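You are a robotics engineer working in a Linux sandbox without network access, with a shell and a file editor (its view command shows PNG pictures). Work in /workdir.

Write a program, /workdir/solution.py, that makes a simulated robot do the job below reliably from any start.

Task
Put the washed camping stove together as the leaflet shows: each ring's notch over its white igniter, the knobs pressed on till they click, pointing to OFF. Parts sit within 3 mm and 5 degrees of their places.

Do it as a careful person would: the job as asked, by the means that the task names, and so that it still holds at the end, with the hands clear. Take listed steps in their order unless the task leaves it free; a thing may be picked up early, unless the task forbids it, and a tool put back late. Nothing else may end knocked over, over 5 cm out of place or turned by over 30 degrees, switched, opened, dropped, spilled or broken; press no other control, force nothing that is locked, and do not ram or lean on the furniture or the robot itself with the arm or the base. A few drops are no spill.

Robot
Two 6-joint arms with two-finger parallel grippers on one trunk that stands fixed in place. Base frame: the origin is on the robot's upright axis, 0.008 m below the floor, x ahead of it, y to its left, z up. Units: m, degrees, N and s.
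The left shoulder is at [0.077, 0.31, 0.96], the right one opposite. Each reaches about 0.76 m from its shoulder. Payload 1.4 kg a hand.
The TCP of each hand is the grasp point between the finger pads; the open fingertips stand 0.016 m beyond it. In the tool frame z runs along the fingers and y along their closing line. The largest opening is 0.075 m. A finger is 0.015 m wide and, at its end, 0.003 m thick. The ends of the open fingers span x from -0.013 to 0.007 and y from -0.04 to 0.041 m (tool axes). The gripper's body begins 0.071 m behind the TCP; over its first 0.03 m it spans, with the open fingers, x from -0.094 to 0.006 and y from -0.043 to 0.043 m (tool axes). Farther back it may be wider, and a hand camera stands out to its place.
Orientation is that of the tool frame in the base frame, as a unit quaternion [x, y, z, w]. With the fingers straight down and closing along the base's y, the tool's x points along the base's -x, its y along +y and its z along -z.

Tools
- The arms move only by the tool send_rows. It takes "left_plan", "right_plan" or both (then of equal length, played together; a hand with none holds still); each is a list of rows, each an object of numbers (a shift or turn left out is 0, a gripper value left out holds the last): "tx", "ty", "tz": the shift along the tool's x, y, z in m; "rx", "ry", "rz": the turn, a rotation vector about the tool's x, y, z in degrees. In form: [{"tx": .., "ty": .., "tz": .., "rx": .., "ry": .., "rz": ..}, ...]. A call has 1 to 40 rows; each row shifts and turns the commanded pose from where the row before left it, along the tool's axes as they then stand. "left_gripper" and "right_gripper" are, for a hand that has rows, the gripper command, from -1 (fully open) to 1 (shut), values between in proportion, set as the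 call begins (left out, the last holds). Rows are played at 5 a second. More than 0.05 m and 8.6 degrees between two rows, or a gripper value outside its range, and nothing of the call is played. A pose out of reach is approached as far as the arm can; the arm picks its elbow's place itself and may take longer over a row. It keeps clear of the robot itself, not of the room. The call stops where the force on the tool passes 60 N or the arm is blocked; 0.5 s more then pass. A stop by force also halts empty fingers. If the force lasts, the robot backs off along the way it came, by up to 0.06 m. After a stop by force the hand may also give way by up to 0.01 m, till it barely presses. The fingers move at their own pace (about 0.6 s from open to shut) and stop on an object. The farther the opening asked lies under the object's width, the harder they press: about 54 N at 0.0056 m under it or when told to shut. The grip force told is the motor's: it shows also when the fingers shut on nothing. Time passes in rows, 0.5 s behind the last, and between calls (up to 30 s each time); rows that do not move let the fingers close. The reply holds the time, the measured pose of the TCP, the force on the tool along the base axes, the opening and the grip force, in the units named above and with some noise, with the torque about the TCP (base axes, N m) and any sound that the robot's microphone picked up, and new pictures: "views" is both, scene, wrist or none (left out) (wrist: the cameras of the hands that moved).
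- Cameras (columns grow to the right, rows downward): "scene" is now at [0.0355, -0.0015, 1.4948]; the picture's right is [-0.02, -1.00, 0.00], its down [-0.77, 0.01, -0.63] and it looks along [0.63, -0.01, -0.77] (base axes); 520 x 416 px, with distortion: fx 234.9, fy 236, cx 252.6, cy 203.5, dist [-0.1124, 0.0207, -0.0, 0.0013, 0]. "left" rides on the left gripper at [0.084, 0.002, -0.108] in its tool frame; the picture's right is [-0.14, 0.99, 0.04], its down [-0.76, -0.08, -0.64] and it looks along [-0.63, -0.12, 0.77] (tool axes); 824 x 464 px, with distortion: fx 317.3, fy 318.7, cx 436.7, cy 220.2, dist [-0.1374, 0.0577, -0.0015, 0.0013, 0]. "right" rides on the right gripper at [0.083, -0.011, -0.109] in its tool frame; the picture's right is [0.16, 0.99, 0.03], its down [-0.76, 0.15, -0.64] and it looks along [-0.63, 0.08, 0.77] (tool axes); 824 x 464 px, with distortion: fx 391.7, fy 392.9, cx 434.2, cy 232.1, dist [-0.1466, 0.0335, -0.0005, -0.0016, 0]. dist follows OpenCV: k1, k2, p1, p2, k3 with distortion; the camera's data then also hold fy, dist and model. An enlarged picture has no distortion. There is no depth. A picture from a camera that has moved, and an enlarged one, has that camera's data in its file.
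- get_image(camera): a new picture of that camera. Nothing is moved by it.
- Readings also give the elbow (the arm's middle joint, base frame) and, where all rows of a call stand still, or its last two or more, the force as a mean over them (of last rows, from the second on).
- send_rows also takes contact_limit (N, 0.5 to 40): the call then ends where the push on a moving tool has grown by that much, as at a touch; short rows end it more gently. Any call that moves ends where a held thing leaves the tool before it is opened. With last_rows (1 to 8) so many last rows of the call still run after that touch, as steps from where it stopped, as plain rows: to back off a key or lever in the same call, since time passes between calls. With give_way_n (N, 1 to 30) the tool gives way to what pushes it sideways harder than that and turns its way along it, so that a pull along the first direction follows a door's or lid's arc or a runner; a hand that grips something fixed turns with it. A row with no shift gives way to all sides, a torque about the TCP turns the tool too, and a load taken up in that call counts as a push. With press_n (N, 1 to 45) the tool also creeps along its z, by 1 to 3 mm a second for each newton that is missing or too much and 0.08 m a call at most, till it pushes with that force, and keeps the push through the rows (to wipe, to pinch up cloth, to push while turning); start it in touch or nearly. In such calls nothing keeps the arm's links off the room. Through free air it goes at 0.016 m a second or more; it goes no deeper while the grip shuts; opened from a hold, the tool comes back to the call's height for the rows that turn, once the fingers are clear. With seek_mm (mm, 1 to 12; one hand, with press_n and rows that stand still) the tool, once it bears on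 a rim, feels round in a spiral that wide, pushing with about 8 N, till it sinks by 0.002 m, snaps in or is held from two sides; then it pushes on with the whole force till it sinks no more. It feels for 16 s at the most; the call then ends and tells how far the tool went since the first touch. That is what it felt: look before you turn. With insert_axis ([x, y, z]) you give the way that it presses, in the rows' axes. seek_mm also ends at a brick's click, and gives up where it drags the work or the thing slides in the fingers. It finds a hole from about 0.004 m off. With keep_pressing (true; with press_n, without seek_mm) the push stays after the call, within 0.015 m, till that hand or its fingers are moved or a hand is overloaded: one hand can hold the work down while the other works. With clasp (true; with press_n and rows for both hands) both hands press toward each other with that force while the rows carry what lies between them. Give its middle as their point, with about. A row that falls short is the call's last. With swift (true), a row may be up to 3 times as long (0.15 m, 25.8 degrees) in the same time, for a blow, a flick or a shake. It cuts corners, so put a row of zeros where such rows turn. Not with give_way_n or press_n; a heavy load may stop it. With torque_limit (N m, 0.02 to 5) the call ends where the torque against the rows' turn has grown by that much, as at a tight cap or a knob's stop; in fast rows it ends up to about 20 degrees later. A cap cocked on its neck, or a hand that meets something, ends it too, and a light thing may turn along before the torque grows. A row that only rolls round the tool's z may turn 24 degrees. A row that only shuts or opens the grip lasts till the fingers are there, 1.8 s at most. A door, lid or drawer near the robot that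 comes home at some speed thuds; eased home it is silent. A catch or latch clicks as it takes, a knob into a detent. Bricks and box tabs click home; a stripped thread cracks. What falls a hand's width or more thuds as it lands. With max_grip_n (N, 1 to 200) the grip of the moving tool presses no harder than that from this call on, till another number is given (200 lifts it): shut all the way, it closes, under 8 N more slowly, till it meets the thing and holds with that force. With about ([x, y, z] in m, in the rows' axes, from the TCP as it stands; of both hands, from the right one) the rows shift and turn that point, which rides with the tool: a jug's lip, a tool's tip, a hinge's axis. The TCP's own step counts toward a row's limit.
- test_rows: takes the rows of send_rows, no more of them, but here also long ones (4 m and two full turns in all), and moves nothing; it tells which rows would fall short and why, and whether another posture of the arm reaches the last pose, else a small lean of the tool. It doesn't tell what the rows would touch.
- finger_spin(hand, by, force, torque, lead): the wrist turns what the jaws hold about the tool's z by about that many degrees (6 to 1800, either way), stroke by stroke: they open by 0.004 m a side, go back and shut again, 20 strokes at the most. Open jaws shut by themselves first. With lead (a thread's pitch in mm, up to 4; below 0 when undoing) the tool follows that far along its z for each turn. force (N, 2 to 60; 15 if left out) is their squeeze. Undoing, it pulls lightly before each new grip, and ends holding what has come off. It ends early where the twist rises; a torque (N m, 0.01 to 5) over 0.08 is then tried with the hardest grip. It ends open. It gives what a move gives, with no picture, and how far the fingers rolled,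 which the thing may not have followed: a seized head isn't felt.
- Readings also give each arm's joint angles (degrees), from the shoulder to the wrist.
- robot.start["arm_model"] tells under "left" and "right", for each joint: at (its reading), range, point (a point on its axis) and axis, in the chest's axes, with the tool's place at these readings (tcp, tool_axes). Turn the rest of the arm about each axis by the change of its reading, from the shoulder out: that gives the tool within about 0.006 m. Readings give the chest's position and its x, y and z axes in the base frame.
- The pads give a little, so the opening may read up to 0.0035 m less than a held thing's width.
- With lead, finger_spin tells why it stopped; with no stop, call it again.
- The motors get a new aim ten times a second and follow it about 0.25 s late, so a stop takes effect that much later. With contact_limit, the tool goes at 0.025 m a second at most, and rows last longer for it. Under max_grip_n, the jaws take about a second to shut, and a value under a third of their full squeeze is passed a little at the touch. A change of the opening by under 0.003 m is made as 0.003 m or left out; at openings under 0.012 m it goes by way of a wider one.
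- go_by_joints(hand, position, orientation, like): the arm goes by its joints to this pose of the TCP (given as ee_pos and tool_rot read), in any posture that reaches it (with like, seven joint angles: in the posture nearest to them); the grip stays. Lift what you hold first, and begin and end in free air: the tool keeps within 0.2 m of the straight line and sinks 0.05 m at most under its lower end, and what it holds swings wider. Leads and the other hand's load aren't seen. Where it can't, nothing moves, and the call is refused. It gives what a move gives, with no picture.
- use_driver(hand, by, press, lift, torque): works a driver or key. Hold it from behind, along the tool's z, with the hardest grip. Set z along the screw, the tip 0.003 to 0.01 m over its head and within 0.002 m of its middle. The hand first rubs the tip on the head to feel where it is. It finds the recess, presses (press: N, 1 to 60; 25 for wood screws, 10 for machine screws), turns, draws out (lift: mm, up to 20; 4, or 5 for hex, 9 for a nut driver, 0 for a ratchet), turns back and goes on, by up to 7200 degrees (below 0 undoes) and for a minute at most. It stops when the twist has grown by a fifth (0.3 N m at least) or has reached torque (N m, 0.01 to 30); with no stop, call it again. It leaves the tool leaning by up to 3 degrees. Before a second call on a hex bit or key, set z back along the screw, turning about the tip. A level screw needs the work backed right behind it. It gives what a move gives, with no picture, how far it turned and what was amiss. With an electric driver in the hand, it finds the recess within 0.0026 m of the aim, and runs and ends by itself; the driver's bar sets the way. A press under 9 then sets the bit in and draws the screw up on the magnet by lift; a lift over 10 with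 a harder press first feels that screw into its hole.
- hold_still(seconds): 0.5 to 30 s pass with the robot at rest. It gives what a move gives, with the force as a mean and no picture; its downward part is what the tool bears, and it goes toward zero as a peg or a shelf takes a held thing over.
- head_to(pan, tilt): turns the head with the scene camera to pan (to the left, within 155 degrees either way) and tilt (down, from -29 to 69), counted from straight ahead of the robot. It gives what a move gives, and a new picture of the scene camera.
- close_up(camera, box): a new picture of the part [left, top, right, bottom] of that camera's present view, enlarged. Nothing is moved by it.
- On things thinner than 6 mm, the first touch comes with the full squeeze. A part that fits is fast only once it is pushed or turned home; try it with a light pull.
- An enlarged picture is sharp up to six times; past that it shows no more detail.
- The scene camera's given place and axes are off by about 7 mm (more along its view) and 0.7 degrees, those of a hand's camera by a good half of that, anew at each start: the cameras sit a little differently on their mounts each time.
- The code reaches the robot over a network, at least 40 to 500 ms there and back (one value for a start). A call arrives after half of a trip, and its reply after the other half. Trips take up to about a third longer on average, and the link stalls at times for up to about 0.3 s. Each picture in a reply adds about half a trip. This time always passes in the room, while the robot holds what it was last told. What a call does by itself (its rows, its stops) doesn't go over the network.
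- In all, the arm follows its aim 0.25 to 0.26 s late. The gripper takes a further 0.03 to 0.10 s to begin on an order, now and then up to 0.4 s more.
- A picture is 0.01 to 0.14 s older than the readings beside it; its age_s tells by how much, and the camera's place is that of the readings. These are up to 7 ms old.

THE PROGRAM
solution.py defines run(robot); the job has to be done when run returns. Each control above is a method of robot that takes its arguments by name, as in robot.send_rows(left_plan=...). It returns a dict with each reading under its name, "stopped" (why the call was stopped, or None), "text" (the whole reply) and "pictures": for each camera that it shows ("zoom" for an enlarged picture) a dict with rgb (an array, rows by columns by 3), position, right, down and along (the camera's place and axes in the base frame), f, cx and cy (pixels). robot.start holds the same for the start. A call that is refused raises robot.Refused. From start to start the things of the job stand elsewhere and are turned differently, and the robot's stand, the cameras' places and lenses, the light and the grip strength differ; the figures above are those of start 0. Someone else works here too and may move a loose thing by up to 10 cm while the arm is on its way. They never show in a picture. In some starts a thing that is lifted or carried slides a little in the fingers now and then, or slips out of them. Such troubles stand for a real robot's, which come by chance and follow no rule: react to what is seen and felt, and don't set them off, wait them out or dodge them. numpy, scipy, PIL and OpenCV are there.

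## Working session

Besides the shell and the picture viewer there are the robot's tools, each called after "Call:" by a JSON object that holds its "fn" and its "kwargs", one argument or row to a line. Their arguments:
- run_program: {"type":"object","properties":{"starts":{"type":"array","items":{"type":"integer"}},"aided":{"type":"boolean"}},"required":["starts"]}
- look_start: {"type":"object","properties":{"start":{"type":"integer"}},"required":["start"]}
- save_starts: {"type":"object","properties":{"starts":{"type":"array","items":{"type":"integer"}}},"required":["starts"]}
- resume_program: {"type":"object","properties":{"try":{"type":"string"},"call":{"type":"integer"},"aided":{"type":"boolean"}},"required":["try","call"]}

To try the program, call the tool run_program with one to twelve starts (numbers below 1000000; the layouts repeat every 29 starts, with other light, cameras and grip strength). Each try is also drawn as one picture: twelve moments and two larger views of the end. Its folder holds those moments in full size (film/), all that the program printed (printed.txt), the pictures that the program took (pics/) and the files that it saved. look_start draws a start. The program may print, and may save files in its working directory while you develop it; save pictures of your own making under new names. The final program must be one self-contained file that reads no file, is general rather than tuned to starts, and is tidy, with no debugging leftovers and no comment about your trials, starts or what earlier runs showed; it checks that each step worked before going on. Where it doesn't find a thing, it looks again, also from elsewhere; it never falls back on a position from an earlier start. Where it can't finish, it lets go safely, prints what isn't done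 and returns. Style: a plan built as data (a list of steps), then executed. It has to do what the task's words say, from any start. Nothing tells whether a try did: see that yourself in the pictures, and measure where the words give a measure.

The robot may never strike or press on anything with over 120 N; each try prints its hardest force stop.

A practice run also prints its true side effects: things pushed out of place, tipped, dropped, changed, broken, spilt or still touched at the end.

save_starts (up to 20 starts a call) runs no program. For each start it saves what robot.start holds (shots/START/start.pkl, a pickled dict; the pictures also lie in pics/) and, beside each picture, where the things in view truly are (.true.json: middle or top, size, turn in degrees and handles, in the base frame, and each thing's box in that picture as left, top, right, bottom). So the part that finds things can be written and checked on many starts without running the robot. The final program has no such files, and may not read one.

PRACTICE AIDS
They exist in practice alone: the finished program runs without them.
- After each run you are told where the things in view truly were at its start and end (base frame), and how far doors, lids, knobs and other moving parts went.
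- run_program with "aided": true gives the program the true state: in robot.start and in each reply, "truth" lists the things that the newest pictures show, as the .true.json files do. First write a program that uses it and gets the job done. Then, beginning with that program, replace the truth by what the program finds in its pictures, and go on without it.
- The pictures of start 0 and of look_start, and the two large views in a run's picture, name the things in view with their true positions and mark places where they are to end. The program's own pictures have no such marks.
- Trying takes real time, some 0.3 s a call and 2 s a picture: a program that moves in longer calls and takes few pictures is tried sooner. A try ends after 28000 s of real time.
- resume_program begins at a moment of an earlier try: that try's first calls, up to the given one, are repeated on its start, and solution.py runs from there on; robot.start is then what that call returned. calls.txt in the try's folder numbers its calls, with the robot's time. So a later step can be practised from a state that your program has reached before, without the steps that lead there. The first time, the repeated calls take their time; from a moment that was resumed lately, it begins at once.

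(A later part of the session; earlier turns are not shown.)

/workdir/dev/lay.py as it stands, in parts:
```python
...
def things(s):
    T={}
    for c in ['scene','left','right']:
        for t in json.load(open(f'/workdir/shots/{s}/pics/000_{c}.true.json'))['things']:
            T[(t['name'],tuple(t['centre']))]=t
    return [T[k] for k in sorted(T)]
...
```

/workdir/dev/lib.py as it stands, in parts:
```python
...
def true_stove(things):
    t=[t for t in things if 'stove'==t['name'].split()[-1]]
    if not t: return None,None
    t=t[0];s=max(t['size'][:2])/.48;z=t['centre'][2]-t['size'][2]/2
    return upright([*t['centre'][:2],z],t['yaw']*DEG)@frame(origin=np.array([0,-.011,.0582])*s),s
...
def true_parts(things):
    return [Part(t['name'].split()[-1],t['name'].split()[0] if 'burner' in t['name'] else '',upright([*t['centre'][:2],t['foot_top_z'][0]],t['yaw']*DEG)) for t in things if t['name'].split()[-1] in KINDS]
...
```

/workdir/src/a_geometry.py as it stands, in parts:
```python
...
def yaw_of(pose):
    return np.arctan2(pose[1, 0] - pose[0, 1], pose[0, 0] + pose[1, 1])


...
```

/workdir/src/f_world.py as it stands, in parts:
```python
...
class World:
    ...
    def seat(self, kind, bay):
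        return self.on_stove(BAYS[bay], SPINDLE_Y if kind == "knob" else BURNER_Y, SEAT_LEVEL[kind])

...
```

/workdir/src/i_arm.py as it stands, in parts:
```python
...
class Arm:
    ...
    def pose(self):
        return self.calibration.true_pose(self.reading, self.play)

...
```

```bash
cd /workdir && cat src/h_survey.py src/i_arm.py
```

```text
# ---------------------------------------------------------------- looking over the table

FINE = np.array([2.5, 1.2, 0.8, 0.8]) * MM
ROUGH_YAWS = {"ring": range(0, 20, 4), "cap": [0], "knob": range(0, 360, 20), "support": [-3, 0, 3]}
NEAR_YAWS = {"ring": range(-6, 7, 2), "cap": [0], "knob": [-10, 0, 10], "support": [-3, 0, 3]}
EVERY_YAW = {"ring": range(0, 360, 2), "cap": [0], "knob": range(0, 360, 10), "support": range(-45, 45, 3)}


def take_picture(robot, camera, box=None):
    if box is None:
        return View(robot.get_image(camera=camera)["pictures"][camera])
    return View(robot.close_up(camera=camera, box=[int(edge) for edge in box])["pictures"]["zoom"])


def box_round(view, pixel, zoom):
    size = np.round(view.size / zoom)
    corner = np.round(np.clip(pixel - size / 2, 0, view.size - size))
    return np.r_[corner, corner + size]


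def spun(pose, degrees):
    return pose @ upright((0, 0, 0), np.asarray(degrees) * DEG)


class Head:
    """The scene camera, with the pictures of its latest look."""

    def __init__(self, robot):
        self.robot, self.aim = robot, None
        self.tilt_error = np.eye(4)
        self.views, self.details = [], []

    def picture(self, box=None):
        view = take_picture(self.robot, "scene", box)
        view.pose = view.told @ self.tilt_error
        return view

    def look(self, aim, height):
        """One whole picture, and three enlarged ones along the band that the arms can reach."""
        if aim != self.aim:
            self.robot.head_to(pan=aim[0], tilt=aim[1])
            self.aim = aim
        whole = self.picture()
        row = whole.project(apply(upright((0, 0, height), aim[0] * DEG), (0.52, 0, 0)))[1]
        self.views = [whole] + [self.picture(box_round(whole, (column, row), 2.7))
                                for column in np.linspace(0, whole.size[0], 3)]
        self.details = []

    def best_view(self, point):
        """The enlarged picture that has the point farthest from its border, else the whole one."""
        def room(view):
            pixel = view.project(point)
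            return 20 if view is self.views[0] else min(*pixel, *(view.size - pixel))
        return max(self.views, key=room)

    def detail(self, point, radius, zoom=6):
        for view in self.details:
            if view.holds(view.project(point), radius / view.pixel_size(point)):
                return view
        self.details.append(self.picture(box_round(self.views[0], self.views[0].project(point), zoom)))
        return self.details[-1]


def find_stove(head, height):
    """The world with just the stove in it, if the head's latest look shows it."""
    spread, found = [0.02] * 3 + [0.02, 0.02, 0.1], []
    for pose, scale in stove_guesses(head.views, height):
        for sizes in itertools.permutations(RING_RADIUS):
            result = fit(head.views[1:], shape_of("stove", sizes, scale), pose, spread, np.array([6, 4, 2, 2]) * MM)
            found.append((result.share * (result.count > 150), World(result.pose, scale, sizes)))
        if max(share for share, _ in found) > 0.8:
            break
    share, world = max(found, key=lambda pair: pair[0], default=(0, None))
    if share < 0.6:
        return None
    views = [head.detail(world.on_stove(x, 0, 0)[:3, 3], 0.1, 4.5) for x in (-120, 120)]
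    world.stove = fit(views, world.shape(), world.stove, spread, np.array([3, 2, 1]) * MM).pose
    return world


def part_spots(views, height, mm):
    """Where on a level plane things stand out from their ground: square frames, and blobs."""
    plan = Plan(views, height + 6 * mm)
    ground = cv2.medianBlur(plan.rgb.astype(np.uint8), int(0.14 / plan.CELL) | 1).astype(np.float32)
    odd = np.minimum(norm(plan.rgb - ground, axis=2) / (norm(ground, axis=2) + 30), 0.6)
    dark = np.clip(1 - (plan.rgb.sum(2) + 30) / (ground.sum(2) + 30), 0, 0.6)
    cells = (np.dstack(np.indices((141, 141))) - 70) * plan.CELL / mm
    yaws, squares = np.arange(0, 90, 4) * DEG, []
    for yaw in yaws:
        ring = abs(abs(cells @ rotation(UP * yaw)[:2, :2]).max(2) - 61)
        bars, beside = ring < 4, (ring > 7) & (ring < 14)
        squares.append(cv2.filter2D(dark, -1, (bars / bars.sum() - beside / beside.sum()).astype(np.float32)))
    best_yaw = yaws[np.argmax(squares, 0)]
    frames = [upright([*point[:2], height], best_yaw[plan.cell(point)])
              for point in plan.peaks(np.max(squares, 0), 0.05, 0.15, 10)]
    blobs = plan.peaks(plan.blurred(odd, 11 * mm) - plan.blurred(odd, 25 * mm), 0.02, 0.035, 120)
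    return frames, [upright([*point[:2], height]) for point in blobs]


def notch_bearing(view, ring, pose, mm, screens):
    """How many degrees round from a ring's -y its plain top face looks cut."""
    rims = np.vstack([level(circle(ring.radius - inset, 360), RING_TOP) for inset in (3.2, 4.2, 5.2)])
    points = apply(spun(pose, -90), rims * mm)
    colours = sample(view.rgb, view.project(points).reshape(3, 360, 2)).astype(float)
    usual = median_filter(colours, (1, 61, 1), mode="wrap")
    odd = np.minimum(norm(colours - usual, axis=2) / (norm(usual, axis=2) + 30), 0.2)
    odd *= in_sight(points, view.eye, screens).reshape(3, 360)
    return wrapped(uniform_filter1d(odd.mean(0), round(NOTCH / (ring.radius - 4.2) / DEG), mode="wrap").argmax(), 360)


def best_fit(world, view, part, starts, slack, screens):
    """The best of the fits from several starts; slack is how far they may be off in height (mm) and tilt (degrees)."""
    spread = [5 * MM, 5 * MM, slack[0] * MM, slack[1] * DEG, slack[1] * DEG, 1e-5 if part.kind == "cap" else 10 * DEG]

    def fit_from(pose):
        return fit([view], world.shape(part), pose, spread, FINE[part.kind == "ring":], screens, about=pose)

    best = max(map(fit_from, starts), key=lambda result: result.quality, default=Fit(part.pose))
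    if part.kind == "ring" and best.quality > 0.4:
        bearing = notch_bearing(view, part, best.pose, world.mm, screens)
        if abs(bearing) > 7:
            turned = max(map(fit_from, spun(best.pose, [bearing - 2, bearing + 2])), key=lambda result: result.quality)
            trace("notch", bearing, best, turned)  #DEV
            best = turned if turned.quality > best.quality - 0.05 else best
    return best


def examine(world, view, part, guess, reach, yaws, slack=(0.3, 0.2), screens=()):
    """The best fit of a part that stands within some reach of a guess, turned by any of the yaws."""
    screens, grain = [*screens, *world.screens(part)], max(reach / 12, view.pixel_size(guess[:3, 3]))
    matches = match(view, world.shape(part), spun(guess, yaws), shifts(reach, 1.3 * grain), grain / 2, screens)
    return best_fit(world, view, part, [pose for _, pose in matches[:4]], slack, screens)


def find_parts(head, world, wanted):
    """Move those of the wanted parts that the head's latest look shows into the world."""
    frames, blobs = part_spots(head.views, world.table, world.mm)
    for kind in ("support", "cap", "knob", "ring"):
        types = {part.size: part for part in wanted if part.kind == kind}
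        spots = filter(world.is_free, frames if kind == "support" else blobs)
        leads = [(score, pose, part.size) for spot, part in itertools.product(spots, types.values())
                 for score, pose in match(head.best_view(spot[:3, 3]), world.shape(part), spun(spot, ROUGH_YAWS[kind]),
                                          shifts(12 * MM, 1.5 * MM), 1 * MM, world.screens(part))[:1]]
        for score, pose, size in sorted(leads, key=lambda lead: -lead[0])[:10]:
            part = next((part for part in wanted if (part.kind, part.size) == (kind, size)), None)
            if part and score > 0.25 and world.is_free(pose):
                view = head.detail(pose[:3, 3], 1.7 * part.radius * world.mm)
                result = examine(world, view, part, pose, 2.5 * MM, EVERY_YAW[kind])
                trace("lead", str(part), score, result)  #DEV
                if result.quality > 0.55:
                    part.pose = result.pose
                    wanted.remove(part)
                    world.parts.append(part)
# ---------------------------------------------------------------- an arm

WIDEST = 0.075
FINGERTIPS = np.array([0, 0, 0.015])
BEARING = 8 * MM         # a tool that stays this far above its command is held up by more than friction


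class Setback(Exception):
    """A step did not work out; the job looks again and has another go."""


class Arm:
    def __init__(self, robot, name):
        self.robot, self.name, self.side = robot, name, SIDES[name]
        self.calibration = Calibration(self.side)
        self.play = 0.0                  # of the shoulder's gear
        self.load = self.hold = None     # the part in the hand, and its pose in the tool frame
        self.reading = self.command = self.read_pose(robot.start)
        self.told_mount = self.mount = inv(self.reading) @ View(robot.start["pictures"][name]).told
        self.rest = tool_pose((0.145, self.side * 0.535, 1.02), self.side * 70 * DEG, 0)
        self.note(robot.start)

    def read_pose(self, reply):
        return frame(Rotation.from_quat(reply[f"{self.name}_tool_rot"]).as_matrix(), reply[f"{self.name}_ee_pos"])

    def note(self, reply):
        self.track(self.read_pose(reply))
        self.width = reply[f"{self.name}_width"]
        self.force = np.array(reply[f"{self.name}_ft_force"])

    def track(self, reading):
        before, after = Posture(self.side, np.array([self.reading, reading])).angles[:, 0]
        self.play = np.clip(self.play + before - after, -BACKLASH, BACKLASH)
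        self.calibration.fade(distance(self.reading, reading))
        self.reading = reading

    @property
    def pose(self):
        return self.calibration.true_pose(self.reading, self.play)

    def leeway(self, poses):
        """How far the joints stay from their limits, both as they truly stand and as they are read."""
        return np.minimum(*Posture(self.side, np.array([poses, self.calibration.reading_for(poses)])).leeway)

    def send(self, commands, opening=None, pace=0.03, pause=0):
        """Lead the commanded pose through the given ones, by at most `pace` a row."""
        rows = []
        for command in commands:
            step = offset(self.command, command)
            count = 1 + int(max(norm(step[:3]) / pace, norm(step[3:]) / (8 * DEG)))
            for _ in range(count):
                shift, turn = step.reshape(2, 3) / count @ self.command[:3, :3]
                rows.append(dict(zip(("tx", "ty", "tz", "rx", "ry", "rz"), [*shift.tolist(), *(turn / DEG).tolist()])))
                self.command = nudged(self.command, step / count)
        rows += [{}] * pause
        fingers = {} if opening is None else {f"{self.name}_gripper": float(max(1 - 2 * opening / WIDEST, -1))}
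        for first in range(0, len(rows), 40):
            reply = self.robot.send_rows(**{f"{self.name}_plan": rows[first:first + 40]}, **fingers)
            self.note(reply)
            trace("send", self, len(rows), fingers, reply)  #DEV
            if reply["stopped"]:
                self.command = self.reading
                raise Setback(f"the {self.name} arm {reply['stopped']}")
        return reply

    def carrying(self, readings):
        """The commands that hold the tool at these readings under the weight of its load."""
        if not self.load:
            return readings
        return Posture(self.side, readings).straining(WEIGHT[self.load.kind] * UP, self.hold[:3, 3])

    def follow(self, path, opening=None, pace=0.03):
        self.send(self.carrying(self.calibration.reading_for(np.array(path))), opening, pace, pause=1)

    def rise(self, height):
        self.follow([self.pose, raised(self.pose, height)], pace=0.01)

    def settle(self, goal, tolerance, tries=5):
        """Work the soft joints toward a pose till the tool is over it; its height matters less."""
        for _ in range(tries):
            miss = offset(self.pose, goal)
            if norm(miss[:2]) < tolerance and abs(miss[2]) < 3 * MM and norm(miss[3:]) < 0.8 * DEG:
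                break
            miss[2] *= abs(miss[2]) > 2 * MM
            self.send([nudged(self.command, miss)], pace=0.008)

    def lower(self, goal, stride):
        """Go down to a pose in strides, till the tool is there or bears on something; returns the height left."""
        miss = goal[:3, 3] - self.pose[:3, 3]
        for _ in range(20):
            if miss[2] > -0.8 * MM:
                break
            self.send([frame(origin=[*miss[:2], np.clip(miss[2], -stride, -2 * MM)]) @ self.command], pace=0.008)
            before, miss = miss, goal[:3, 3] - self.pose[:3, 3]
            trace("down", offset(goal, self.pose))  #DEV
            held_up = (self.carrying(self.reading) - self.command)[2, 3] > BEARING
            if miss[2] - before[2] < 0.7 * MM and (held_up or self.force[2] > 4):
                break
        return -miss[2]

    def pressing(self, force):
        return Posture(self.side, self.reading).straining(-force * UP, FINGERTIPS)

    def press(self, force):
        """Push straight down on whatever the tool bears on; with no force, just relax. Returns what was heard."""
        return self.send([self.pressing(force)], pace=0.02).get("heard") or ""

    def rub(self, goal):
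        """Circle over a pose under a light push, so that a part which rests on a rim drops in."""
        middle = frame(origin=(goal - self.pose)[:3, 3] * [1, 1, 0]) @ self.pressing(1.5)
        spiral = np.tile(level(circle(1, 8), 0), (3, 1)) * np.linspace(2 * MM, 6 * MM, 24)[:, None]
        self.send([middle, *frame(origin=spiral) @ middle, middle], pace=0.008)

    def set_fingers(self, opening):
        return self.send([], opening, pause=1)

    def picture(self, box=None):
        view = take_picture(self.robot, self.name, box)
        self.track(view.told @ inv(self.told_mount))
        view.pose = self.pose @ self.mount
        return view

    def fingers(self):
        return finger_shape(round(self.width, 3)), self.pose

    def find_fingers(self):
        """Learn how the camera sits on its bracket from where it sees the open fingers."""
        view, (shape, tool) = self.picture(), self.fingers()
        _, start = match(view, shape, [tool], shifts(12 * MM, 1.5 * MM, view.pose[:3, :2].T), 1.5 * MM)[0]
        result = fit([view], shape, tool, [4 * MM] * 3 + [0.003] * 3, np.array([4, 3, 2, 1, 1]) * MM,
                     about=view.pose, start=start)
        trace("fingers", self.name, result, offset(self.mount, inv(result.pose) @ view.pose))  #DEV
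        if result.share > 0.6:
            self.mount = inv(result.pose) @ view.pose
        return result.share > 0.6
```

```bash
cd /workdir && cat src/j_job.py; cat dev/harness.py dev/lib.py dev/stub.py dev/rp.py dev/tr.sh dev/tx.py dev/p1.py
```

```text
# ---------------------------------------------------------------- the job

HEAD_AIMS = ((5, 56), (25, 52), (-20, 52), (0, 42), (0, 66))
USUAL_HEIGHT = 0.795     # of a stove's top on a table; only the first guess at its distance
ENTRY = {"ring": RING_SPIGOT, "cap": CAP_SPIGOT, "support": WELL_DEPTH, "knob": SPINDLE_TOP - COLLAR_TOP}


class Job:
    def __init__(self, robot):
        self.head = Head(robot)
        self.arms = [Arm(robot, name) for name in SIDES]
        self.world, self.aims = None, list(HEAD_AIMS)
        self.missing = [Part(kind, size) for kind in ("ring", "cap") for size in RING_RADIUS]
        self.missing += [Part(kind) for kind in ("support", "knob") for _ in BAYS]

    # ---- getting ready

    def park(self, busy=None):
        for arm in self.arms:
            if arm is not busy and distance(arm.reading, arm.rest) > 0.05:
                goal = arm.calibration.true_pose(arm.rest)
                if self.world:
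                    self.travel(arm, goal)
                else:
                    arm.follow(sweep(arm.side, arm.pose, goal))

    def travel(self, arm, goal, opening=None):
        arm.follow(clear_path(self.world, arm, goal, opening or arm.width), opening)

    def find_stove(self):
        self.park()
        for aim in HEAD_AIMS:
            self.head.look(aim, USUAL_HEIGHT - STOVE_HEIGHT * MM)
            self.world = find_stove(self.head, USUAL_HEIGHT)
            if self.world:
                camera = self.head.views[0].pose
                levelled = nudged(camera, np.r_[0, 0, 0, np.cross(self.world.stove[:3, 2], UP)])
                self.head.tilt_error = inv(self.head.views[0].told) @ levelled
                self.world.stove = levelled @ inv(camera) @ self.world.stove
                self.aims.sort(key=lambda other: other != aim)
                return
        raise Setback("the stove is not in sight")

    def sight_stove(self, arm, views):
        """Where the stove shows in a hand camera's pictures, searched as widely as the arm may be off."""
        world, centre = self.world, arm.pose[:3, 3]
        screens = [arm.fingers(), *world.screens()]

        def fit_from(start, reaches):
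            return fit(views, world.shape(), world.stove, [0.02] * 3 + [0.1] * 3, np.array(reaches) * MM,
                       screens, frame(origin=centre), start)

        best = fit_from(None, [4, 2, 1, 1])
        for turn, step in ((2, 2), (7.5, 2.5)):
            if best.share < 0.75:
                poses = turns(turn * DEG, step * DEG, centre) @ world.stove
                matches = match(views[0], world.shape(), poses, shifts(18 * MM, 3 * MM), 2 * MM, screens)
                fits = [fit_from(pose, [8, 6, 4, 4, 2, 2, 1, 1]) for _, pose in matches[:8]]
                best = max(fits + [best], key=lambda result: result.share)
        trace("stove", arm, best, offset(arm.pose, world.stove @ inv(best.pose) @ arm.pose), views, screens)  #DEV
        return best if best.share > 0.6 and best.count > 40 else None

    def calibrate(self):
        """Look at the stove with each hand from several sides, to learn the arms' errors and the stove's size."""
        world, sightings = self.world, []
        for arm in self.arms:
            mounted, count = False, 0
            for pose in viewpoints(world, arm):
                self.travel(arm, pose, WIDEST)
                mounted = mounted or arm.find_fingers()
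                result = mounted and self.sight_stove(arm, [arm.picture()])
                if result:
                    sightings.append((arm, arm.reading, arm.play, inv(result.pose) @ arm.pose @ arm.mount, 2 * result.doubt))
                    arm.calibration.learn(arm.reading, arm.play, world.stove @ inv(result.pose) @ arm.pose, 2 * result.doubt)
                    count += 1
            self.park()
            if count < 3:
                raise Setback(f"the {arm.name} hand's camera does not make out the stove")
        stove, scale, eye = world.stove, world.scale, self.head.views[0].eye

        def misfit(factor):
            world.stove, world.scale = frame(stove[:3, :3], eye + (stove[:3, 3] - eye) * factor), scale * factor
            total = 0
            for arm in self.arms:
                arm.calibration = Calibration(arm.side)
            for arm, reading, play, camera, noise in sightings:
                arm.calibration.fade(0.3)
                seen = world.stove @ frame(camera[:3, :3], camera[:3, 3] * factor) @ inv(arm.mount)
                total += arm.calibration.learn(reading, play, seen, noise)
            return total

        factors = np.arange(0.93, 1.07, 0.001)
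        misfit(min(factors, key=misfit))
        trace("scale", self)  #DEV

    def survey(self):
        """Look over the table with the hands out of the way, and find anew whatever is not where it was."""
        world, head = self.world, self.head
        self.park()
        head.look(self.aims[0], world.table)
        for part in list(world.parts):
            if not world.is_covered(part):
                result = examine(world, head.best_view(part.pose[:3, 3]), part, part.pose, 3 * MM, NEAR_YAWS[part.kind])
                trace("still", str(part), result, offset(part.pose, result.pose))  #DEV
                if result.quality < 0.45:
                    world.parts.remove(part)
                    self.missing.append(part)
                    part.bay = None
        for aim in self.aims:
            if self.missing:
                if aim != head.aim:
                    head.look(aim, world.table)
                find_parts(head, world, self.missing)
        if world.extent is None:
            corners = apply(world.stove, level(rectangle(-240, 240, -120, 120), 0) * world.mm)
            world.extent = np.vstack([corners] + [apply(part.pose, level(part.outline, 0) * world.mm)
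                                                  for part in world.parts])
        trace("survey", self)  #DEV
        if self.missing:
            raise Setback("not in sight: " + ", ".join(map(str, self.missing)))

    # ---- looking with a hand

    def look(self, arm, place=None, radius=None):
        """Pictures from the hand, enlarged round a place if one is given; they also tell where the hand is."""
        views = [arm.picture()]
        result = self.sight_stove(arm, views)
        if result:
            surprise = arm.calibration.learn(arm.reading, arm.play, self.world.stove @ inv(result.pose) @ arm.pose, 2 * result.doubt)
            trace("surprise", surprise)  #DEV
            views[0].pose = arm.pose @ arm.mount
        if place is not None:
            point = place[:3, 3]
            zoom = np.clip(views[0].size[1] * views[0].pixel_size(point) / (2 * radius), 1, 4)
            if zoom > 1.3:
                views.append(arm.picture(box_round(views[0], views[0].project(point), zoom)))
        return views

    def spot(self, arm, part, reach):
        """Measure where a standing part is, with the hand's camera."""
        views = self.look(arm)
        result = examine(self.world, views[-1], part, part.pose, reach, NEAR_YAWS[part.kind], (3, 1), [arm.fingers()])
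        trace("spot", self, arm, part, result, views)  #DEV
        if result.quality < 0.45:
            raise Setback(f"the {part} is not where it was")
        part.pose = result.pose

    def check_hold(self, arm):
        """Measure how the part lies in the fingers."""
        world, part = self.world, arm.load
        part.pose = arm.pose @ arm.hold
        views = self.look(arm, raised(part.pose, HEIGHT[part.kind] / 2 * world.mm), 1.5 * part.radius * world.mm)
        screens = [arm.fingers(), *world.screens(part)]
        spread = [1 * MM, 0.5 * MM, 1 * MM, 1 * DEG, 3 * DEG, 1 * DEG]
        result = fit(views[-1:], world.shape(part), arm.pose @ arm.hold, spread, FINE, screens, arm.pose @ frame(origin=(0, 0, 0.01)))
        trace("hold", self, arm, part, result, views)  #DEV
        if result.quality < 0.4:
            raise Setback(f"the {part} is not seen in the fingers")
        part.pose, arm.hold = result.pose, inv(arm.pose) @ result.pose

    # ---- carrying

    def take(self, part, leg):
        arm, grip = leg.arm, leg.grip
        reach = inv(part.pose) @ leg.source @ grip.pose
        self.park(arm)
        self.travel(arm, raised(part.pose @ reach, HOVER), grip.opening)
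        self.spot(arm, part, 10 * MM)
        arm.settle(raised(part.pose @ reach, 16 * MM), 1.5 * MM)
        if arm.lower(part.pose @ reach, 12 * MM) > 3 * MM:
            raise Setback(f"the fingers don't get down to the {part}")
        self.spot(arm, part, 3 * MM)
        arm.settle(part.pose @ reach, 1.5 * MM)
        arm.set_fingers(0)
        trace("width", arm.width, grip.width)  #DEV
        if not -4 * MM < arm.width - grip.width < 1.5 * MM:
            raise Setback(f"the fingers have not closed squarely on the {part}")
        hold = inv(arm.pose) @ part.pose @ reach @ inv(grip.pose)
        hold[1, 3] = 0
        arm.load, arm.hold = part, hold
        arm.rise(20 * MM)

    def insert(self, arm, part, seat):
        above = raised(seat, ENTRY[part.kind] * self.world.mm + 4 * MM)
        for _ in range(3):
            arm.settle(above @ inv(arm.hold), 1 * MM)
            before = arm.pose @ arm.hold
            self.check_hold(arm)
            if distance(before, part.pose) < 1.5 * MM:
                break
        arm.settle(above @ inv(arm.hold), 0.8 * MM)
        if arm.lower(seat @ inv(arm.hold), 4 * MM) > ENTRY[part.kind] * self.world.mm / 2.5:
            arm.rub(seat @ inv(arm.hold))
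            trace("seek", offset(seat, arm.pose @ arm.hold))  #DEV
        if part.kind == "knob":
            for force in (8, 16, 24, 30, 36, 42, 47, 52):
                heard = arm.press(force)
                trace("press", force, arm.force, heard, offset(seat, arm.pose @ arm.hold))  #DEV
                if heard or arm.force[2] > 48:
                    break
            arm.press(force / 3)

    def stand(self, part, leg):
        arm, goal = leg.arm, leg.goal
        self.travel(arm, raised(goal, HOVER) @ inv(arm.hold))
        self.check_hold(arm)
        if leg.last:
            self.insert(arm, part, goal)
        else:
            arm.lower(raised(goal, -1 * MM) @ inv(arm.hold), 12 * MM)
        arm.press(0)
        arm.set_fingers(leg.grip.opening)
        arm.load, part.pose = None, goal
        arm.rise(HOVER)
        self.spot(arm, part, 4 * MM)

    def fit_part(self, part, bay):
        world = self.world
        for _ in range(4):
            leg = next_leg(world, self.arms, part, world.seat(part.kind, bay))
            if leg is None:
                raise Setback(f"no way to carry the {part} to its place")
            trace("leg", str(part), bay, leg)  #DEV
            self.take(part, leg)
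            self.stand(part, leg)
            if leg.last:
                trace("seated", str(part), offset(leg.goal, part.pose), world.is_seated(part, bay))  #DEV
            if world.is_seated(part, bay):
                part.bay = bay
                return
        raise Setback(f"the {part} does not go into its place")

    def fit_all(self, kind):
        world = self.world
        loose = [part for part in world.parts if part.kind == kind and part.bay is None]
        loose.sort(key=lambda part: world.sizes.index(part.size) if part.size else -part.pose[1, 3])
        for part, bay in sorted(zip(loose, world.empty_bays(kind)), key=lambda pair: pair[0].pose[0, 3]):
            self.fit_part(part, bay)

    def let_go(self):
        for arm in self.arms:
            if distance(arm.reading, arm.rest) > 0.05:
                if arm.load and arm.width > 3 * MM:
                    arm.lower(raised(arm.pose, -0.1), 12 * MM)
                arm.set_fingers(min(arm.width + 10 * MM, WIDEST))
                arm.load = None
                arm.rise(HOVER)


def run(robot):
    job = Job(robot)
    if not job.world:
        job.find_stove()
        job.calibrate()
    for kind in KINDS:
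        if not job.world.empty_bays(kind):
            continue
        for attempt in range(3):
            try:
                job.survey()
                job.fit_all(kind)
                break
            except Setback as setback:
                trace("SETBACK", setback)  #DEV
                print(setback)
                job.let_go()
    job.survey()
# exec'd after the sources: tracing, recording, replay
import traceback
TR=dict(out=None,truth={},n=0,job=None,moves=[],states={},looks=[],dir='.',pics=True,W=None)
def fmt(v):
    if isinstance(v,Fit): return f'[sh {v.share:.2f} q {v.quality:.2f} n {v.count}]'
    if isinstance(v,np.ndarray) and v.shape==(6,): return '('+' '.join(f'{x:.1f}' for x in show(v))+')'
    if isinstance(v,(float,np.floating)): return f'{v:.4g}'
    if isinstance(v,Arm): return v.name[0].upper()
    if isinstance(v,Leg): return f'{v.arm.name} lean {np.arccos(-v.grip.pose[2,2])/DEG:.0f} w {v.grip.width*1e3:.1f} open {v.grip.opening*1e3:.0f} head {np.arctan2(-v.grip.pose[0,1],v.grip.pose[1,1])/DEG:.0f} from {v.source[:2,3]} to {v.goal[:2,3]} last {v.last}'
    return str(v)
def say(*a): print(TR['n'],*map(fmt,a),file=TR['out'],flush=True)
def vs_truth(w,part,pose):
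    if TR['W'] is None: return ''
    P=TR['W']@inv(w.stove)@pose;c=apply(P,[0,0,HEIGHT[part.kind]/2*w.mm])
    T=[t for t in TR['truth'] if t['name'].split()[-1]==part.kind]
    if not T: return ''
    t=min(T,key=lambda t:norm(t['centre']-c))
    return f"truth-est {((t['centre']-c)*1e3).round(1)} yaw {wrapped(t['yaw']-yaw_of(P)/DEG,360/SYMMETRY[part.kind]) if part.kind!='cap' else 0:.1f} tilt {t['tilt']}/{tilt_of(P)/DEG:.1f}"
def snap(tag,view,items,screens):
    if TR['pics']: cv2.imwrite(f"{TR['dir']}/o{TR['n']:03d}_{tag}.jpg",overlay(view,items,screens=screens)[...,::-1])
def keep_state():
    j=TR['job'];strip=lambda o:{k:v for k,v in o.__dict__.items() if k not in('robot','views','details','arms','head')}
    TR['states'][TR['n']]=pickle.dumps((strip(j),strip(j.head),[strip(a) for a in j.arms],TR['W'],TR.get('s')))
def resumed_job(robot):
    d,n=open('/workdir/dev/resume.txt').read().split();S=pickle.load(open(glob.glob(f'/workdir/runs/{d}')[0]+'/states.pkl','rb'))
    a,b,c,TR['W'],TR['s']=pickle.loads(S[int(n)])
    def mk(C,d,**k): o=C.__new__(C);o.__dict__.update(d,**k);return o
    TR['job']=mk(Job,a,head=mk(Head,b,robot=robot,views=[],details=[]),arms=[mk(Arm,x,robot=robot) for x in c]);return TR['job']
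def trace(tag,*a):
    if tag in('leg','survey','SETBACK','scale'): keep_state()
    if tag=='send':
        arm,n,opt,r=a;TR['moves'].append((TR['n'],arm.name,arm.command,arm.reading,str(arm.load),arm.force,list(opt)))
        snd=[l for l in r['text'].splitlines() if 'sound' in l.lower() or 'hear' in l.lower()]
        say('  .',arm,n,'lag',offset(arm.reading,arm.command),'F',arm.force.round(0),'w',arm.width,opt or '',r['stopped'] or '',snd or '')
    elif tag=='stove':
        say(tag,*a[:3])
        if a[1].share<.8 or TR.get('all'): snap(tag,a[3][0],[(TR['job'].world.shape(),a[1].pose)],a[4])
    elif tag=='scale':
        say(tag,a[0].world.scale,TR.get('s'))
    elif tag=='survey':
        w=a[0].world
        for p in w.parts: say('  :',str(p),p.pose[:3,3],p.bay,vs_truth(w,p,p.pose))
        say('missing',[str(p) for p in a[0].missing])
    elif tag in('spot','hold'):
        job,arm,part,r,views=a;w=job.world
        say(tag,str(part),r,'moved',offset(part.pose if tag=='spot' else arm.pose@arm.hold,r.pose),vs_truth(w,part,r.pose))
        snap(tag,views[-1],[(w.shape(part),r.pose)],[arm.fingers()])
        TR['looks'].append(dict(n=TR['n'],tag=tag,kind=part.kind,size=part.size,view={k:v for k,v in views[-1].__dict__.items() if k not in('rgb','cache')},pose=r.pose,guess=part.pose,truth=TR['truth'],W=TR['W'],stove=w.stove,scale=w.scale,sizes=w.sizes,tool=arm.pose,width=arm.width,parts=[(p.kind,p.size,p.pose,p.bay) for p in w.parts if p is not part]))
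    else: say(tag,*a)
def heed(o):
    if o.get('truth'):
        TR['truth']=o['truth'];W,s=true_stove(o['truth'])
        if W is not None and TR['W'] is None: TR['W'],TR['s']=W,s
class Rec:
    def __init__(s,r): s.r=r;s.start=r.start;s.Refused=r.Refused;s.log=[('start',{},r.start)];heed(r.start)
    def __getattr__(s,n):
        def g(**k):
            TR['n']+=1;o=getattr(s.r,n)(**k);heed(o)
            s.log.append((n,k,{**o,'pictures':{c:{a:b for a,b in p.items() if a!='rgb'} for c,p in o.get('pictures',{}).items()}}));return o
        return g
def pic_files(d,log):
    fs=sorted(glob.glob(d+'/pics/*.png'),key=lambda f:int(os.path.basename(f).split('_')[0]));fs=[f for f in fs if not os.path.basename(f).startswith('000_')]
    idx=[i for i,l in enumerate(log) if i and l[2].get('pictures')]
    fs=fs[-len(idx):]
    return dict(zip(idx,fs))
class Replay:
    class Refused(Exception): pass
    def __init__(s,d,stop=10**9):
        s.d=d;s.log=pickle.load(open(d+'/log.pkl','rb'));s.start=s.log[0][2];s.stop=stop;heed(s.start)
        s.files=pic_files(d,s.log)
    def __getattr__(s,n):
        def g(**k):
            i=TR['n']+1;L=s.log
            if i>=min(len(L),s.stop): raise KeyboardInterrupt(f'replay ends at {i} {n}')
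            sc=lambda j:0<j<len(L) and L[j][0]=='close_up' and L[j][1]['camera']=='scene'
            if n=='close_up' and k['camera']=='scene':
                lo=hi=i if sc(i) else i-1
                while sc(lo-1): lo-=1
                while sc(hi+1): hi+=1
                i=min(range(lo,hi+1),key=lambda j:norm(np.subtract(L[j][1]['box'],k['box'])));TR['n']=max(TR['n'],i)
            else:
                while sc(i): i+=1
                if n=='send_rows' and L[i][0]!=n: i-=1
                while n!='send_rows' and L[i][0]=='send_rows': i+=1
                if L[i][0]!=n: raise KeyboardInterrupt(f'replay ends at {i} {n}')
                TR['n']=i
            o=s.log[i][2];heed(o)
            return {**o,'pictures':{c:{**p,'rgb':np.array(PIL.Image.open(s.files[i]).convert('RGB'))} for c,p in o['pictures'].items()}}
        return g
_init=Job.__init__
def _keep(s,r):
    if r.start['time_s']>0: s.__dict__=resumed_job(r).__dict__
    else: _init(s,r)
    TR['job']=s
Job.__init__=_keep
def dev_run(robot,main=None):
    r=Rec(robot);TR['out']=open('trace.txt','w');t=time.process_time()
    try: (main or run)(r)
    except Exception: e=traceback.format_exc();say(e);print(e[-300:])
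    pickle.dump(r.log,open('log.pkl','wb'));pickle.dump(TR['moves'],open('moves.pkl','wb'));pickle.dump(TR['looks'],open('looks.pkl','wb'));pickle.dump(TR['states'],open('states.pkl','wb'));print('cpu',round(time.process_time()-t))

def looks(pattern,want=lambda l:True):
    for d in sorted(glob.glob(f'/workdir/runs/{pattern}*')):
        if not os.path.exists(d+'/looks.pkl'): continue
        F=pic_files(d,pickle.load(open(d+'/log.pkl','rb')))
        for l in pickle.load(open(d+'/looks.pkl','rb')):
            if want(l):
                v=View.__new__(View);v.__dict__=dict(l['view'],rgb=np.array(PIL.Image.open(F[l['n']]).convert('RGB')),cache={});l['view']=v;l['run']=os.path.basename(d)
                l['world']=World(l['stove'],l['scale'],l['sizes'],[Part(*p) for p in l['parts']]);l['part']=Part(l['kind'],l['size'],l['guess']);l['fingers']=(finger_shape(round(l['width'],3)),l['tool'])
                yield l

def state(run,n=None):
    S=pickle.load(open(glob.glob(f'/workdir/runs/{run}')[0]+'/states.pkl','rb'));n=sorted(S)[1] if n is None else n
    open('/workdir/dev/resume.txt','w').write(f'{run} {n}');return resumed_job(None)
import os;os.environ.setdefault("OPENBLAS_NUM_THREADS","1")
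import glob,pickle,time,sys,os
sys.path.insert(0,'/workdir/dev')
for _f in sorted(glob.glob('/workdir/src/[a-z]_*.py')): exec(compile(open(_f).read(),_f,'exec'))
from mont import mont
np.set_printoptions(precision=2,suppress=True,linewidth=170)
def show(d): return np.r_[d[:3]*1000,d[3:]/DEG].round(2)
def overlay(view,items,k=1,screens=(),im=None):
    if im is None: im=cv2.resize(view.rgb,None,fx=k,fy=k,interpolation=cv2.INTER_CUBIC).copy()
    for shape,pose,*col in items:
        p,r=visible_edges(shape,pose,view.eye,[s for s in screens if s[0] is not shape])
        a=view.project(apply(pose,p-r*.3));b=view.project(apply(pose,p+r*.3))
        for u,v in zip(a,b):
            if abs(np.r_[u,v]).max()<3000: cv2.line(im,tuple(((u+.5)*k*16-8).astype(int)),tuple(((v+.5)*k*16-8).astype(int)),col[0] if col else (0,255,0),1,cv2.LINE_AA,4)
    return im
def true_stove(things):
    t=[t for t in things if 'stove'==t['name'].split()[-1]]
    if not t: return None,None
    t=t[0];s=max(t['size'][:2])/.48;z=t['centre'][2]-t['size'][2]/2
    return upright([*t['centre'][:2],z],t['yaw']*DEG)@frame(origin=np.array([0,-.011,.0582])*s),s
import json,PIL.Image
def load_pic(f):
    p=json.load(open(f[:-4]+'.json'));p={k:(np.array(v) if isinstance(v,list) else v) for k,v in p.items()};p['rgb']=np.array(PIL.Image.open(f).convert('RGB'));return p
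def true_parts(things):
    return [Part(t['name'].split()[-1],t['name'].split()[0] if 'burner' in t['name'] else '',upright([*t['centre'][:2],t['foot_top_z'][0]],t['yaw']*DEG)) for t in things if t['name'].split()[-1] in KINDS]
exec(compile(open('/workdir/dev/harness.py').read(),'/workdir/dev/harness.py','exec'))
import sys; sys.path.insert(0,'/workdir/dev')
import lib
def run(robot): lib.dev_run(robot)
from lib import *
import lib
d=glob.glob(f'/workdir/runs/{sys.argv[1]}')[0];TR['out']=open('/workdir/v/trace.txt','w');os.system('rm -rf /workdir/v/o;mkdir -p /workdir/v/o');TR['dir']='/workdir/v/o';TR['all']=True
try: run(Replay(d,int(sys.argv[2]) if len(sys.argv)>2 else 10**9))
except BaseException as e: print(e)
if not os.path.exists(d+'/looks.pkl'): pickle.dump(TR['looks'],open(d+'/looks.pkl','wb'))
if not os.path.exists(d+'/states.pkl'): pickle.dump(TR['states'],open(d+'/states.pkl','wb'))
#!/bin/bash
# usage: tr.sh runglob pattern
for d in /workdir/runs/$1*; do echo "== $(basename $d)"; grep -E "${2:-^[0-9]+ (leg|seated|SETBACK|seek|press|notch|scale|Trace)}" $d/trace.txt | cut -c1-${3:-170}; done
import pickle,sys,glob,re
L=pickle.load(open(glob.glob(f'/workdir/runs/{sys.argv[1]}*')[0]+'/log.pkl','rb'))
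for i in map(int,sys.argv[2:]):
    n,k,o=L[i];h='left' if 'left_plan' in k else 'right'
    p=k.get(h+'_plan',[]);tot=[round(sum(r.get(a,0) for r in p)*1e3,1) for a in('tx','ty','tz')]
    print(i,n,len(p),tot,{a:b for a,b in k.items() if 'plan' not in a and a!='insert_axis'},' | '.join(l.replace(h+'_','') for l in o['text'].splitlines() if not re.match(r'(chest|head|(left|right)_(tool_rot|ft_torque|elbow|joint|grip)|(left|right) joints|'+('right' if h=='left' else 'left')+'_)',l)))
from lib import *
import lay
class A:
    def __init__(s,n): s.name=n;s.side=SIDES[n]
    def leeway(s,P): return Posture(s.side,P).leeway
def true_parts(things):
    return [Part(t['name'].split()[-1],t['name'].split()[0] if 'burner' in t['name'] else '',upright([*t['centre'][:2],t['foot_top_z'][0]],t['yaw']*DEG)) for t in things if t['name'].split()[-1] in KINDS]
def world_of(st):
    for k in range(6):
        if os.path.exists(f'/workdir/shots/{st+29*k}'):
            T=lay.things(st+29*k);W,s=true_stove(T)
            if W is not None: break
    else: return
    w=World(W,s,('medium','small','large'),true_parts(T))
    w.extent=np.vstack([apply(W,level(rectangle(-240,240,-120,120)*w.mm,0))]+[apply(p.pose,level(p.outline*w.mm,0)) for p in w.parts]);return w
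if __name__=='__main__':
  arms=[A('left'),A('right')]
  for st in map(int,sys.argv[1:]):
    w=world_of(st);t=time.time();o=[]
    if w is None: print(st,'no stove');continue
    for kind in KINDS:
        free=[0,1,2]
        for p in sorted([p for p in w.parts if p.kind==kind],key=lambda p:p.pose[0,3]):
            bay=w.sizes.index(p.size) if p.size else min(free,key=lambda b:norm(w.seat(kind,b)[:3,3]-p.pose[:3,3]));free.remove(bay);r=kind[0]+str(bay)+':'
            for i in range(4):
                g=next_leg(w,arms,p,w.seat(kind,bay))
                if g is None:
                    G=grips_for(p,w.mm);r+='FAIL'+''.join(n for n,P in(('src',p.pose),('dst',w.seat(kind,bay))) if not any(np.isfinite(grip_costs(w,a,p,G,P[None])).any() for a in arms));break
                r+=g.arm.name[0].upper()+str(round(np.arccos(-g.grip.pose[2,2])/DEG))+('b' if kind=='knob' and g.grip.width<.02 else '')+('t' if g.grip.opening-g.grip.width<.008 else '')+('~%d'%round(wrapped(yaw_of(g.source)-yaw_of(p.pose),np.pi/2)/DEG) if norm(g.source[:3,3]-p.pose[:3,3])>.001 else '');p.pose=g.goal
                if g.last:break
            p.pose=w.seat(kind,bay);o.append(r)
    print(st,' '.join(o),round(time.time()-t))
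```

```bash
cd /workdir && ls runs | tail -12 && ls runs/017_start3 | head -20 && ls shots | wc -l && cat dev/lay.py dev/t9.py dev/mont.py && du -sh runs shots && df -h /workdir | tail -1
```

```text
012_start4
012_start5
012_start7
012_start8
013_start25
014_start25
015_start25
016_start25
017_start0
017_start21
017_start24
017_start3
calls.txt
film
film.png
log.pkl
looks.pkl
moves.pkl
o066_spot.jpg
o070_spot.jpg
o070_stove.jpg
o075_hold.jpg
o082_hold.jpg
o096_spot.jpg
o114_spot.jpg
o114_stove.jpg
o119_spot.jpg
o119_stove.jpg
o128_spot.jpg
o128_stove.jpg
o135_spot.jpg
o135_stove.jpg
43
import pickle,json,numpy as np,os
def things(s):
    T={}
    for c in ['scene','left','right']:
        for t in json.load(open(f'/workdir/shots/{s}/pics/000_{c}.true.json'))['things']:
            T[(t['name'],tuple(t['centre']))]=t
    return [T[k] for k in sorted(T)]
if __name__=='__main__':
  for s in [0,29,58,87,116,145,3,32,61,4,33,62,19,48,77,21,50,79]:
    print(s,' '.join(f"{''.join(w[0] for w in t['name'].split())}({t['centre'][0]:.2f},{t['centre'][1]:.2f},{t['yaw']:.0f})"+(str(t['size'][0]) if 'camp' in t['name'] else '') for t in things(s)))
  import cv2
  im=np.full((700,1500,3),255,np.uint8)
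  px=lambda x,y:(int(750-y*1000),int(950-x*1000))
  col={'ring':(0,160,255),'cap':(0,0,0),'knob':(255,0,0),'support':(0,160,0),'stove':(0,0,255)}
  for s in map(int,os.listdir('shots')):
    for t in things(s):
        cv2.circle(im,px(*t['centre'][:2]),4,col[t['name'].split()[-1]],-1)
  for y in(.3,-.3):
    for r in(.3,.4,.5,.6,.7): cv2.circle(im,px(.06,y),int(r*1000),(150,150,150),1)
  cv2.imwrite('v/a.png',im)
from lib import *
for run,n,name,bay in (('017_start3',96,'large ring',2),('017_start21',51,'small ring',1)):
    j=state(run,n);w=j.world;part=[p for p in w.parts if str(p)==name][0];G=grips_for(part,w.mm)
    print(name,part.pose[:3,3],w.seat('ring',bay)[:3,3],len(resting_places(w,part)))
    for arm in j.arms:
        print(arm.name,'offsets',arm.calibration.errors[9:15]/DEG)
        for P in (part.pose,w.seat('ring',bay)):
            c=grip_costs(w,arm,part,G,P);T=P@np.array([g.pose for g in G]);lw=np.minimum(arm.leeway(T),arm.leeway(raised(T,HOVER)));i=lw.argmax()
            print(' n',np.isfinite(c).sum(),'leans',sorted({round(np.arccos(-g.pose[2,2])/DEG) for g,x in zip(G,c) if x<99}),'best',Posture(arm.side,T[i]).angles/DEG,Posture(arm.side,arm.calibration.reading_for(T[i])).angles/DEG,'gap',hand_gaps(w,T[i],G[i].opening,part).round(4))
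import sys,numpy as np,PIL.Image as I
def mont(fs,out,n=3,scale=1):
    L=[np.array(I.open(f).convert('RGB')) if isinstance(f,str) else f for f in fs]
    h=max(a.shape[0] for a in L);w=max(a.shape[1] for a in L)
    L=[np.pad(a,((0,h-a.shape[0]),(0,w-a.shape[1]),(0,0))) for a in L]
    while len(L)%n: L.append(L[0]*0)
    im=I.fromarray(np.vstack([np.hstack(L[i:i+n]) for i in range(0,len(L),n)]))
    if scale!=1: im=im.resize((int(im.width*scale),int(im.height*scale)),I.LANCZOS)
    im.save(out)
if __name__=='__main__':
    mont(sys.argv[4:],sys.argv[1],int(sys.argv[2]),float(sys.argv[3]))
1.4G	runs
179M	shots
/dev/vda        252G  3.1G   79G   4% /
```

View /workdir/start0/pics/000_scene.png

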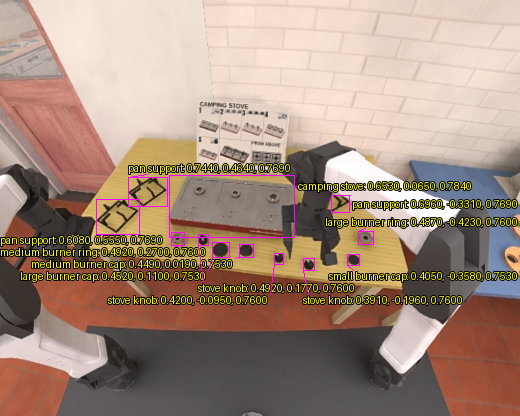

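```bash
cd /workdir/dev && python t9.py; python - <<'E'
from lib import *
import lay
# seats' distances from shoulders for all layouts
for st in range(29):
    for k in range(6):
        if os.path.exists(f'/workdir/shots/{st+29*k}'):
            T=lay.things(st+29*k);W,s=true_stove(T)
            if W is not None:
                w=World(W,s,('medium','small','large'))
                print(st+29*k,'yaw %.0f'%(yaw_of(W)/DEG),W[:3,3],[min(norm((w.seat('ring',b)[:3,3]-SHOULDER*[1,sd,1])[:2]) for sd in(1,-1)).round(3) for b in range(3)], 'far part',max((min(norm((p.pose[:3,3]-SHOULDER*[1,sd,1])[:2]) for sd in(1,-1)).round(3),p.kind) for p in true_parts(T)), max((min(norm((p.pose[:3,3]-SHOULDER*[1,sd,1])[:2]) for sd in(1,-1)).round(3),p.kind) for p in true_parts(T) if p.kind!='support'))
E
```

```text
large ring [ 0.54 -0.14  0.74] [0.73 0.06 0.8 ] 48
left offsets [ 0.03  0.22  0.22 -0.54 -1.41  0.65]
 n 10 leans [45, 50, 55] best [-46.22  65.25  68.68  -7.32  15.77 -11.41] [-46.99  67.17  65.72  -6.31  17.14 -13.26] gap 0.0011
 n 0 leans [] best [-22.62  82.87  13.76  92.47   4.18  24.48] [-23.19  82.82  13.76  92.11   5.02  23.53] gap -0.0022
right offsets [ 0.01  0.1   0.06  3.38 -1.04 -2.4 ]
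 n 174 leans [0, 10, 15, 20, 27, 34, 40, 45, 50, 55] best [ 14.52  45.67  93.75  11.28  18.06 -28.88] [ 13.94  44.21  98.59   4.6   19.86 -26.7 ] gap 0.0152
 n 0 leans [] best [22.54 82.74 13.76 86.96  9.39 69.69] [22.29 82.76 13.76 83.27 11.1  71.87] gap -0.0022
small ring [ 0.47 -0.36  0.73] [0.72 0.01 0.78] 144
left offsets [-0.03  0.16  0.13 -1.16  0.52  1.55]
 n 0 leans [] best [-63.42  87.87  13.76  73.78   8.86 117.72] [-63.4   87.    13.76  75.61   7.9  115.89] gap 0.0147
 n 0 leans [] best [-27.68  83.81  13.76  90.44   6.01  36.66] [-27.41  83.29  13.76  92.19   4.96  35.21] gap 0.0029
right offsets [-0.05  0.43  0.44  2.27  1.66  1.07]
0 yaw -98 [0.64 0.07 0.8 ] [np.float64(0.642), np.float64(0.659), np.float64(0.631)] far part (np.float64(0.703), 'support') (np.float64(0.489), 'ring')
145 yaw -98 [0.64 0.07 0.8 ] [np.float64(0.642), np.float64(0.659), np.float64(0.631)] far part (np.float64(0.703), 'support') (np.float64(0.489), 'ring')
1 yaw -101 [ 0.6  -0.02  0.8 ] [np.float64(0.631), np.float64(0.639), np.float64(0.561)] far part (np.float64(0.738), 'support') (np.float64(0.509), 'cap')
30 yaw -101 [ 0.6  -0.02  0.8 ] [np.float64(0.631), np.float64(0.639), np.float64(0.561)] far part (np.float64(0.738), 'support') (np.float64(0.509), 'cap')
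2 yaw -87 [0.6  0.21 0.79] [np.float64(0.569), np.float64(0.58), np.float64(0.637)] far part (np.float64(0.694), 'support') (np.float64(0.594), 'knob')
5 yaw -76 [0.58 0.22 0.8 ] [np.float64(0.527), np.float64(0.564), np.float64(0.645)] far part (np.float64(0.719), 'support') (np.float64(0.507), 'knob')
6 yaw -100 [0.61 0.06 0.79] [np.float64(0.617), np.float64(0.631), np.float64(0.59)] far part (np.float64(0.728), 'support') (np.float64(0.441), 'ring')
7 yaw -82 [0.58 0.15 0.79] [np.float64(0.534), np.float64(0.575), np.float64(0.65)] far part (np.float64(0.663), 'support') (np.float64(0.487), 'knob')
8 yaw -89 [0.53 0.09 0.8 ] [np.float64(0.507), np.float64(0.549), np.float64(0.56)] far part (np.float64(0.659), 'support') (np.float64(0.426), 'knob')
9 yaw -85 [0.56 0.14 0.8 ] [np.float64(0.52), np.float64(0.556), np.float64(0.615)] far part (np.float64(0.645), 'support') (np.float64(0.509), 'knob')
10 yaw -79 [0.54 0.29 0.79] [np.float64(0.509), np.float64(0.515), np.float64(0.563)] far part (np.float64(0.724), 'support') (np.float64(0.64), 'knob')
11 yaw -98 [ 0.57 -0.05  0.81] [np.float64(0.595), np.float64(0.597), np.float64(0.526)] far part (np.float64(0.689), 'support') (np.float64(0.489), 'ring')
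12 yaw -93 [0.57 0.08 0.8 ] [np.float64(0.555), np.float64(0.588), np.float64(0.574)] far part (np.float64(0.681), 'support') (np.float64(0.554), 'knob')
13 yaw -95 [0.59 0.04 0.81] [np.float64(0.592), np.float64(0.628), np.float64(0.581)] far part (np.float64(0.718), 'support') (np.float64(0.434), 'cap')
14 yaw -81 [0.54 0.14 0.79] [np.float64(0.493), np.float64(0.538), np.float64(0.618)] far part (np.float64(0.639), 'support') (np.float64(0.576), 'ring')
15 yaw -95 [0.57 0.11 0.79] [np.float64(0.559), np.float64(0.576), np.float64(0.587)] far part (np.float64(0.646), 'support') (np.float64(0.407), 'knob')
16 yaw -81 [0.51 0.11 0.8 ] [np.float64(0.462), np.float64(0.521), np.float64(0.573)] far part (np.float64(0.676), 'support') (np.float64(0.561), 'knob')
17 yaw -84 [0.59 0.16 0.8 ] [np.float64(0.542), np.float64(0.575), np.float64(0.639)] far part (np.float64(0.715), 'support') (np.float64(0.54), 'ring')
18 yaw -87 [0.55 0.08 0.81] [np.float64(0.521), np.float64(0.569), np.float64(0.58)] far part (np.float64(0.64), 'support') (np.float64(0.474), 'ring')
48 yaw -92 [0.58 0.06 0.81] [np.float64(0.563), np.float64(0.602), np.float64(0.582)] far part (np.float64(0.648), 'support') (np.float64(0.482), 'knob')
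20 yaw -101 [ 0.55 -0.01  0.81] [np.float64(0.577), np.float64(0.596), np.float64(0.509)] far part (np.float64(0.698), 'support') (np.float64(0.567), 'knob')
22 yaw -79 [0.56 0.13 0.79] [np.float64(0.5), np.float64(0.552), np.float64(0.627)] far part (np.float64(0.68), 'support') (np.float64(0.472), 'ring')
23 yaw -99 [ 0.56 -0.08  0.8 ] [np.float64(0.608), np.float64(0.578), np.float64(0.518)] far part (np.float64(0.653), 'support') (np.float64(0.507), 'knob')
24 yaw -99 [0.58 0.06 0.8 ] [np.float64(0.586), np.float64(0.607), np.float64(0.563)] far part (np.float64(0.651), 'knob') (np.float64(0.651), 'knob')
25 yaw -86 [0.52 0.23 0.8 ] [np.float64(0.489), np.float64(0.497), np.float64(0.552)] far part (np.float64(0.642), 'support') (np.float64(0.453), 'knob')
26 yaw -85 [0.62 0.21 0.79] [np.float64(0.583), np.float64(0.598), np.float64(0.651)] far part (np.float64(0.725), 'support') (np.float64(0.53), 'knob')
27 yaw -102 [ 0.55 -0.04  0.8 ] [np.float64(0.584), np.float64(0.58), np.float64(0.496)] far part (np.float64(0.629), 'support') (np.float64(0.543), 'cap')
28 yaw -88 [0.55 0.07 0.8 ] [np.float64(0.522), np.float64(0.571), np.float64(0.57)] far part (np.float64(0.61), 'support') (np.float64(0.478), 'knob')/workdir/dev/t9.py:9: RuntimeWarning: invalid value encountered in arccos
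  print(' n',np.isfinite(c).sum(),'leans',sorted({round(np.arccos(-g.pose[2,2])/DEG) for g,x in zip(G,c) if x<99}),'best',Posture(arm.side,T[i]).angles/DEG,Posture(arm.side,arm.calibration.reading_for(T[i])).angles/DEG,'gap',hand_gaps(w,T[i],G[i].opening,part).round(4))
Traceback (most recent call last):
  File "/workdir/dev/t9.py", line 9, in <module>
    print(' n',np.isfinite(c).sum(),'leans',sorted({round(np.arccos(-g.pose[2,2])/DEG) for g,x in zip(G,c) if x<99}),'best',Posture(arm.side,T[i]).angles/DEG,Posture(arm.side,arm.calibration.reading_for(T[i])).angles/DEG,'gap',hand_gaps(w,T[i],G[i].opening,part).round(4))
                                                    ~~~~~^^^^^^^^^^^^^^^^^^^^^^^^^^^^^
ValueError: cannot convert float NaN to integer
```

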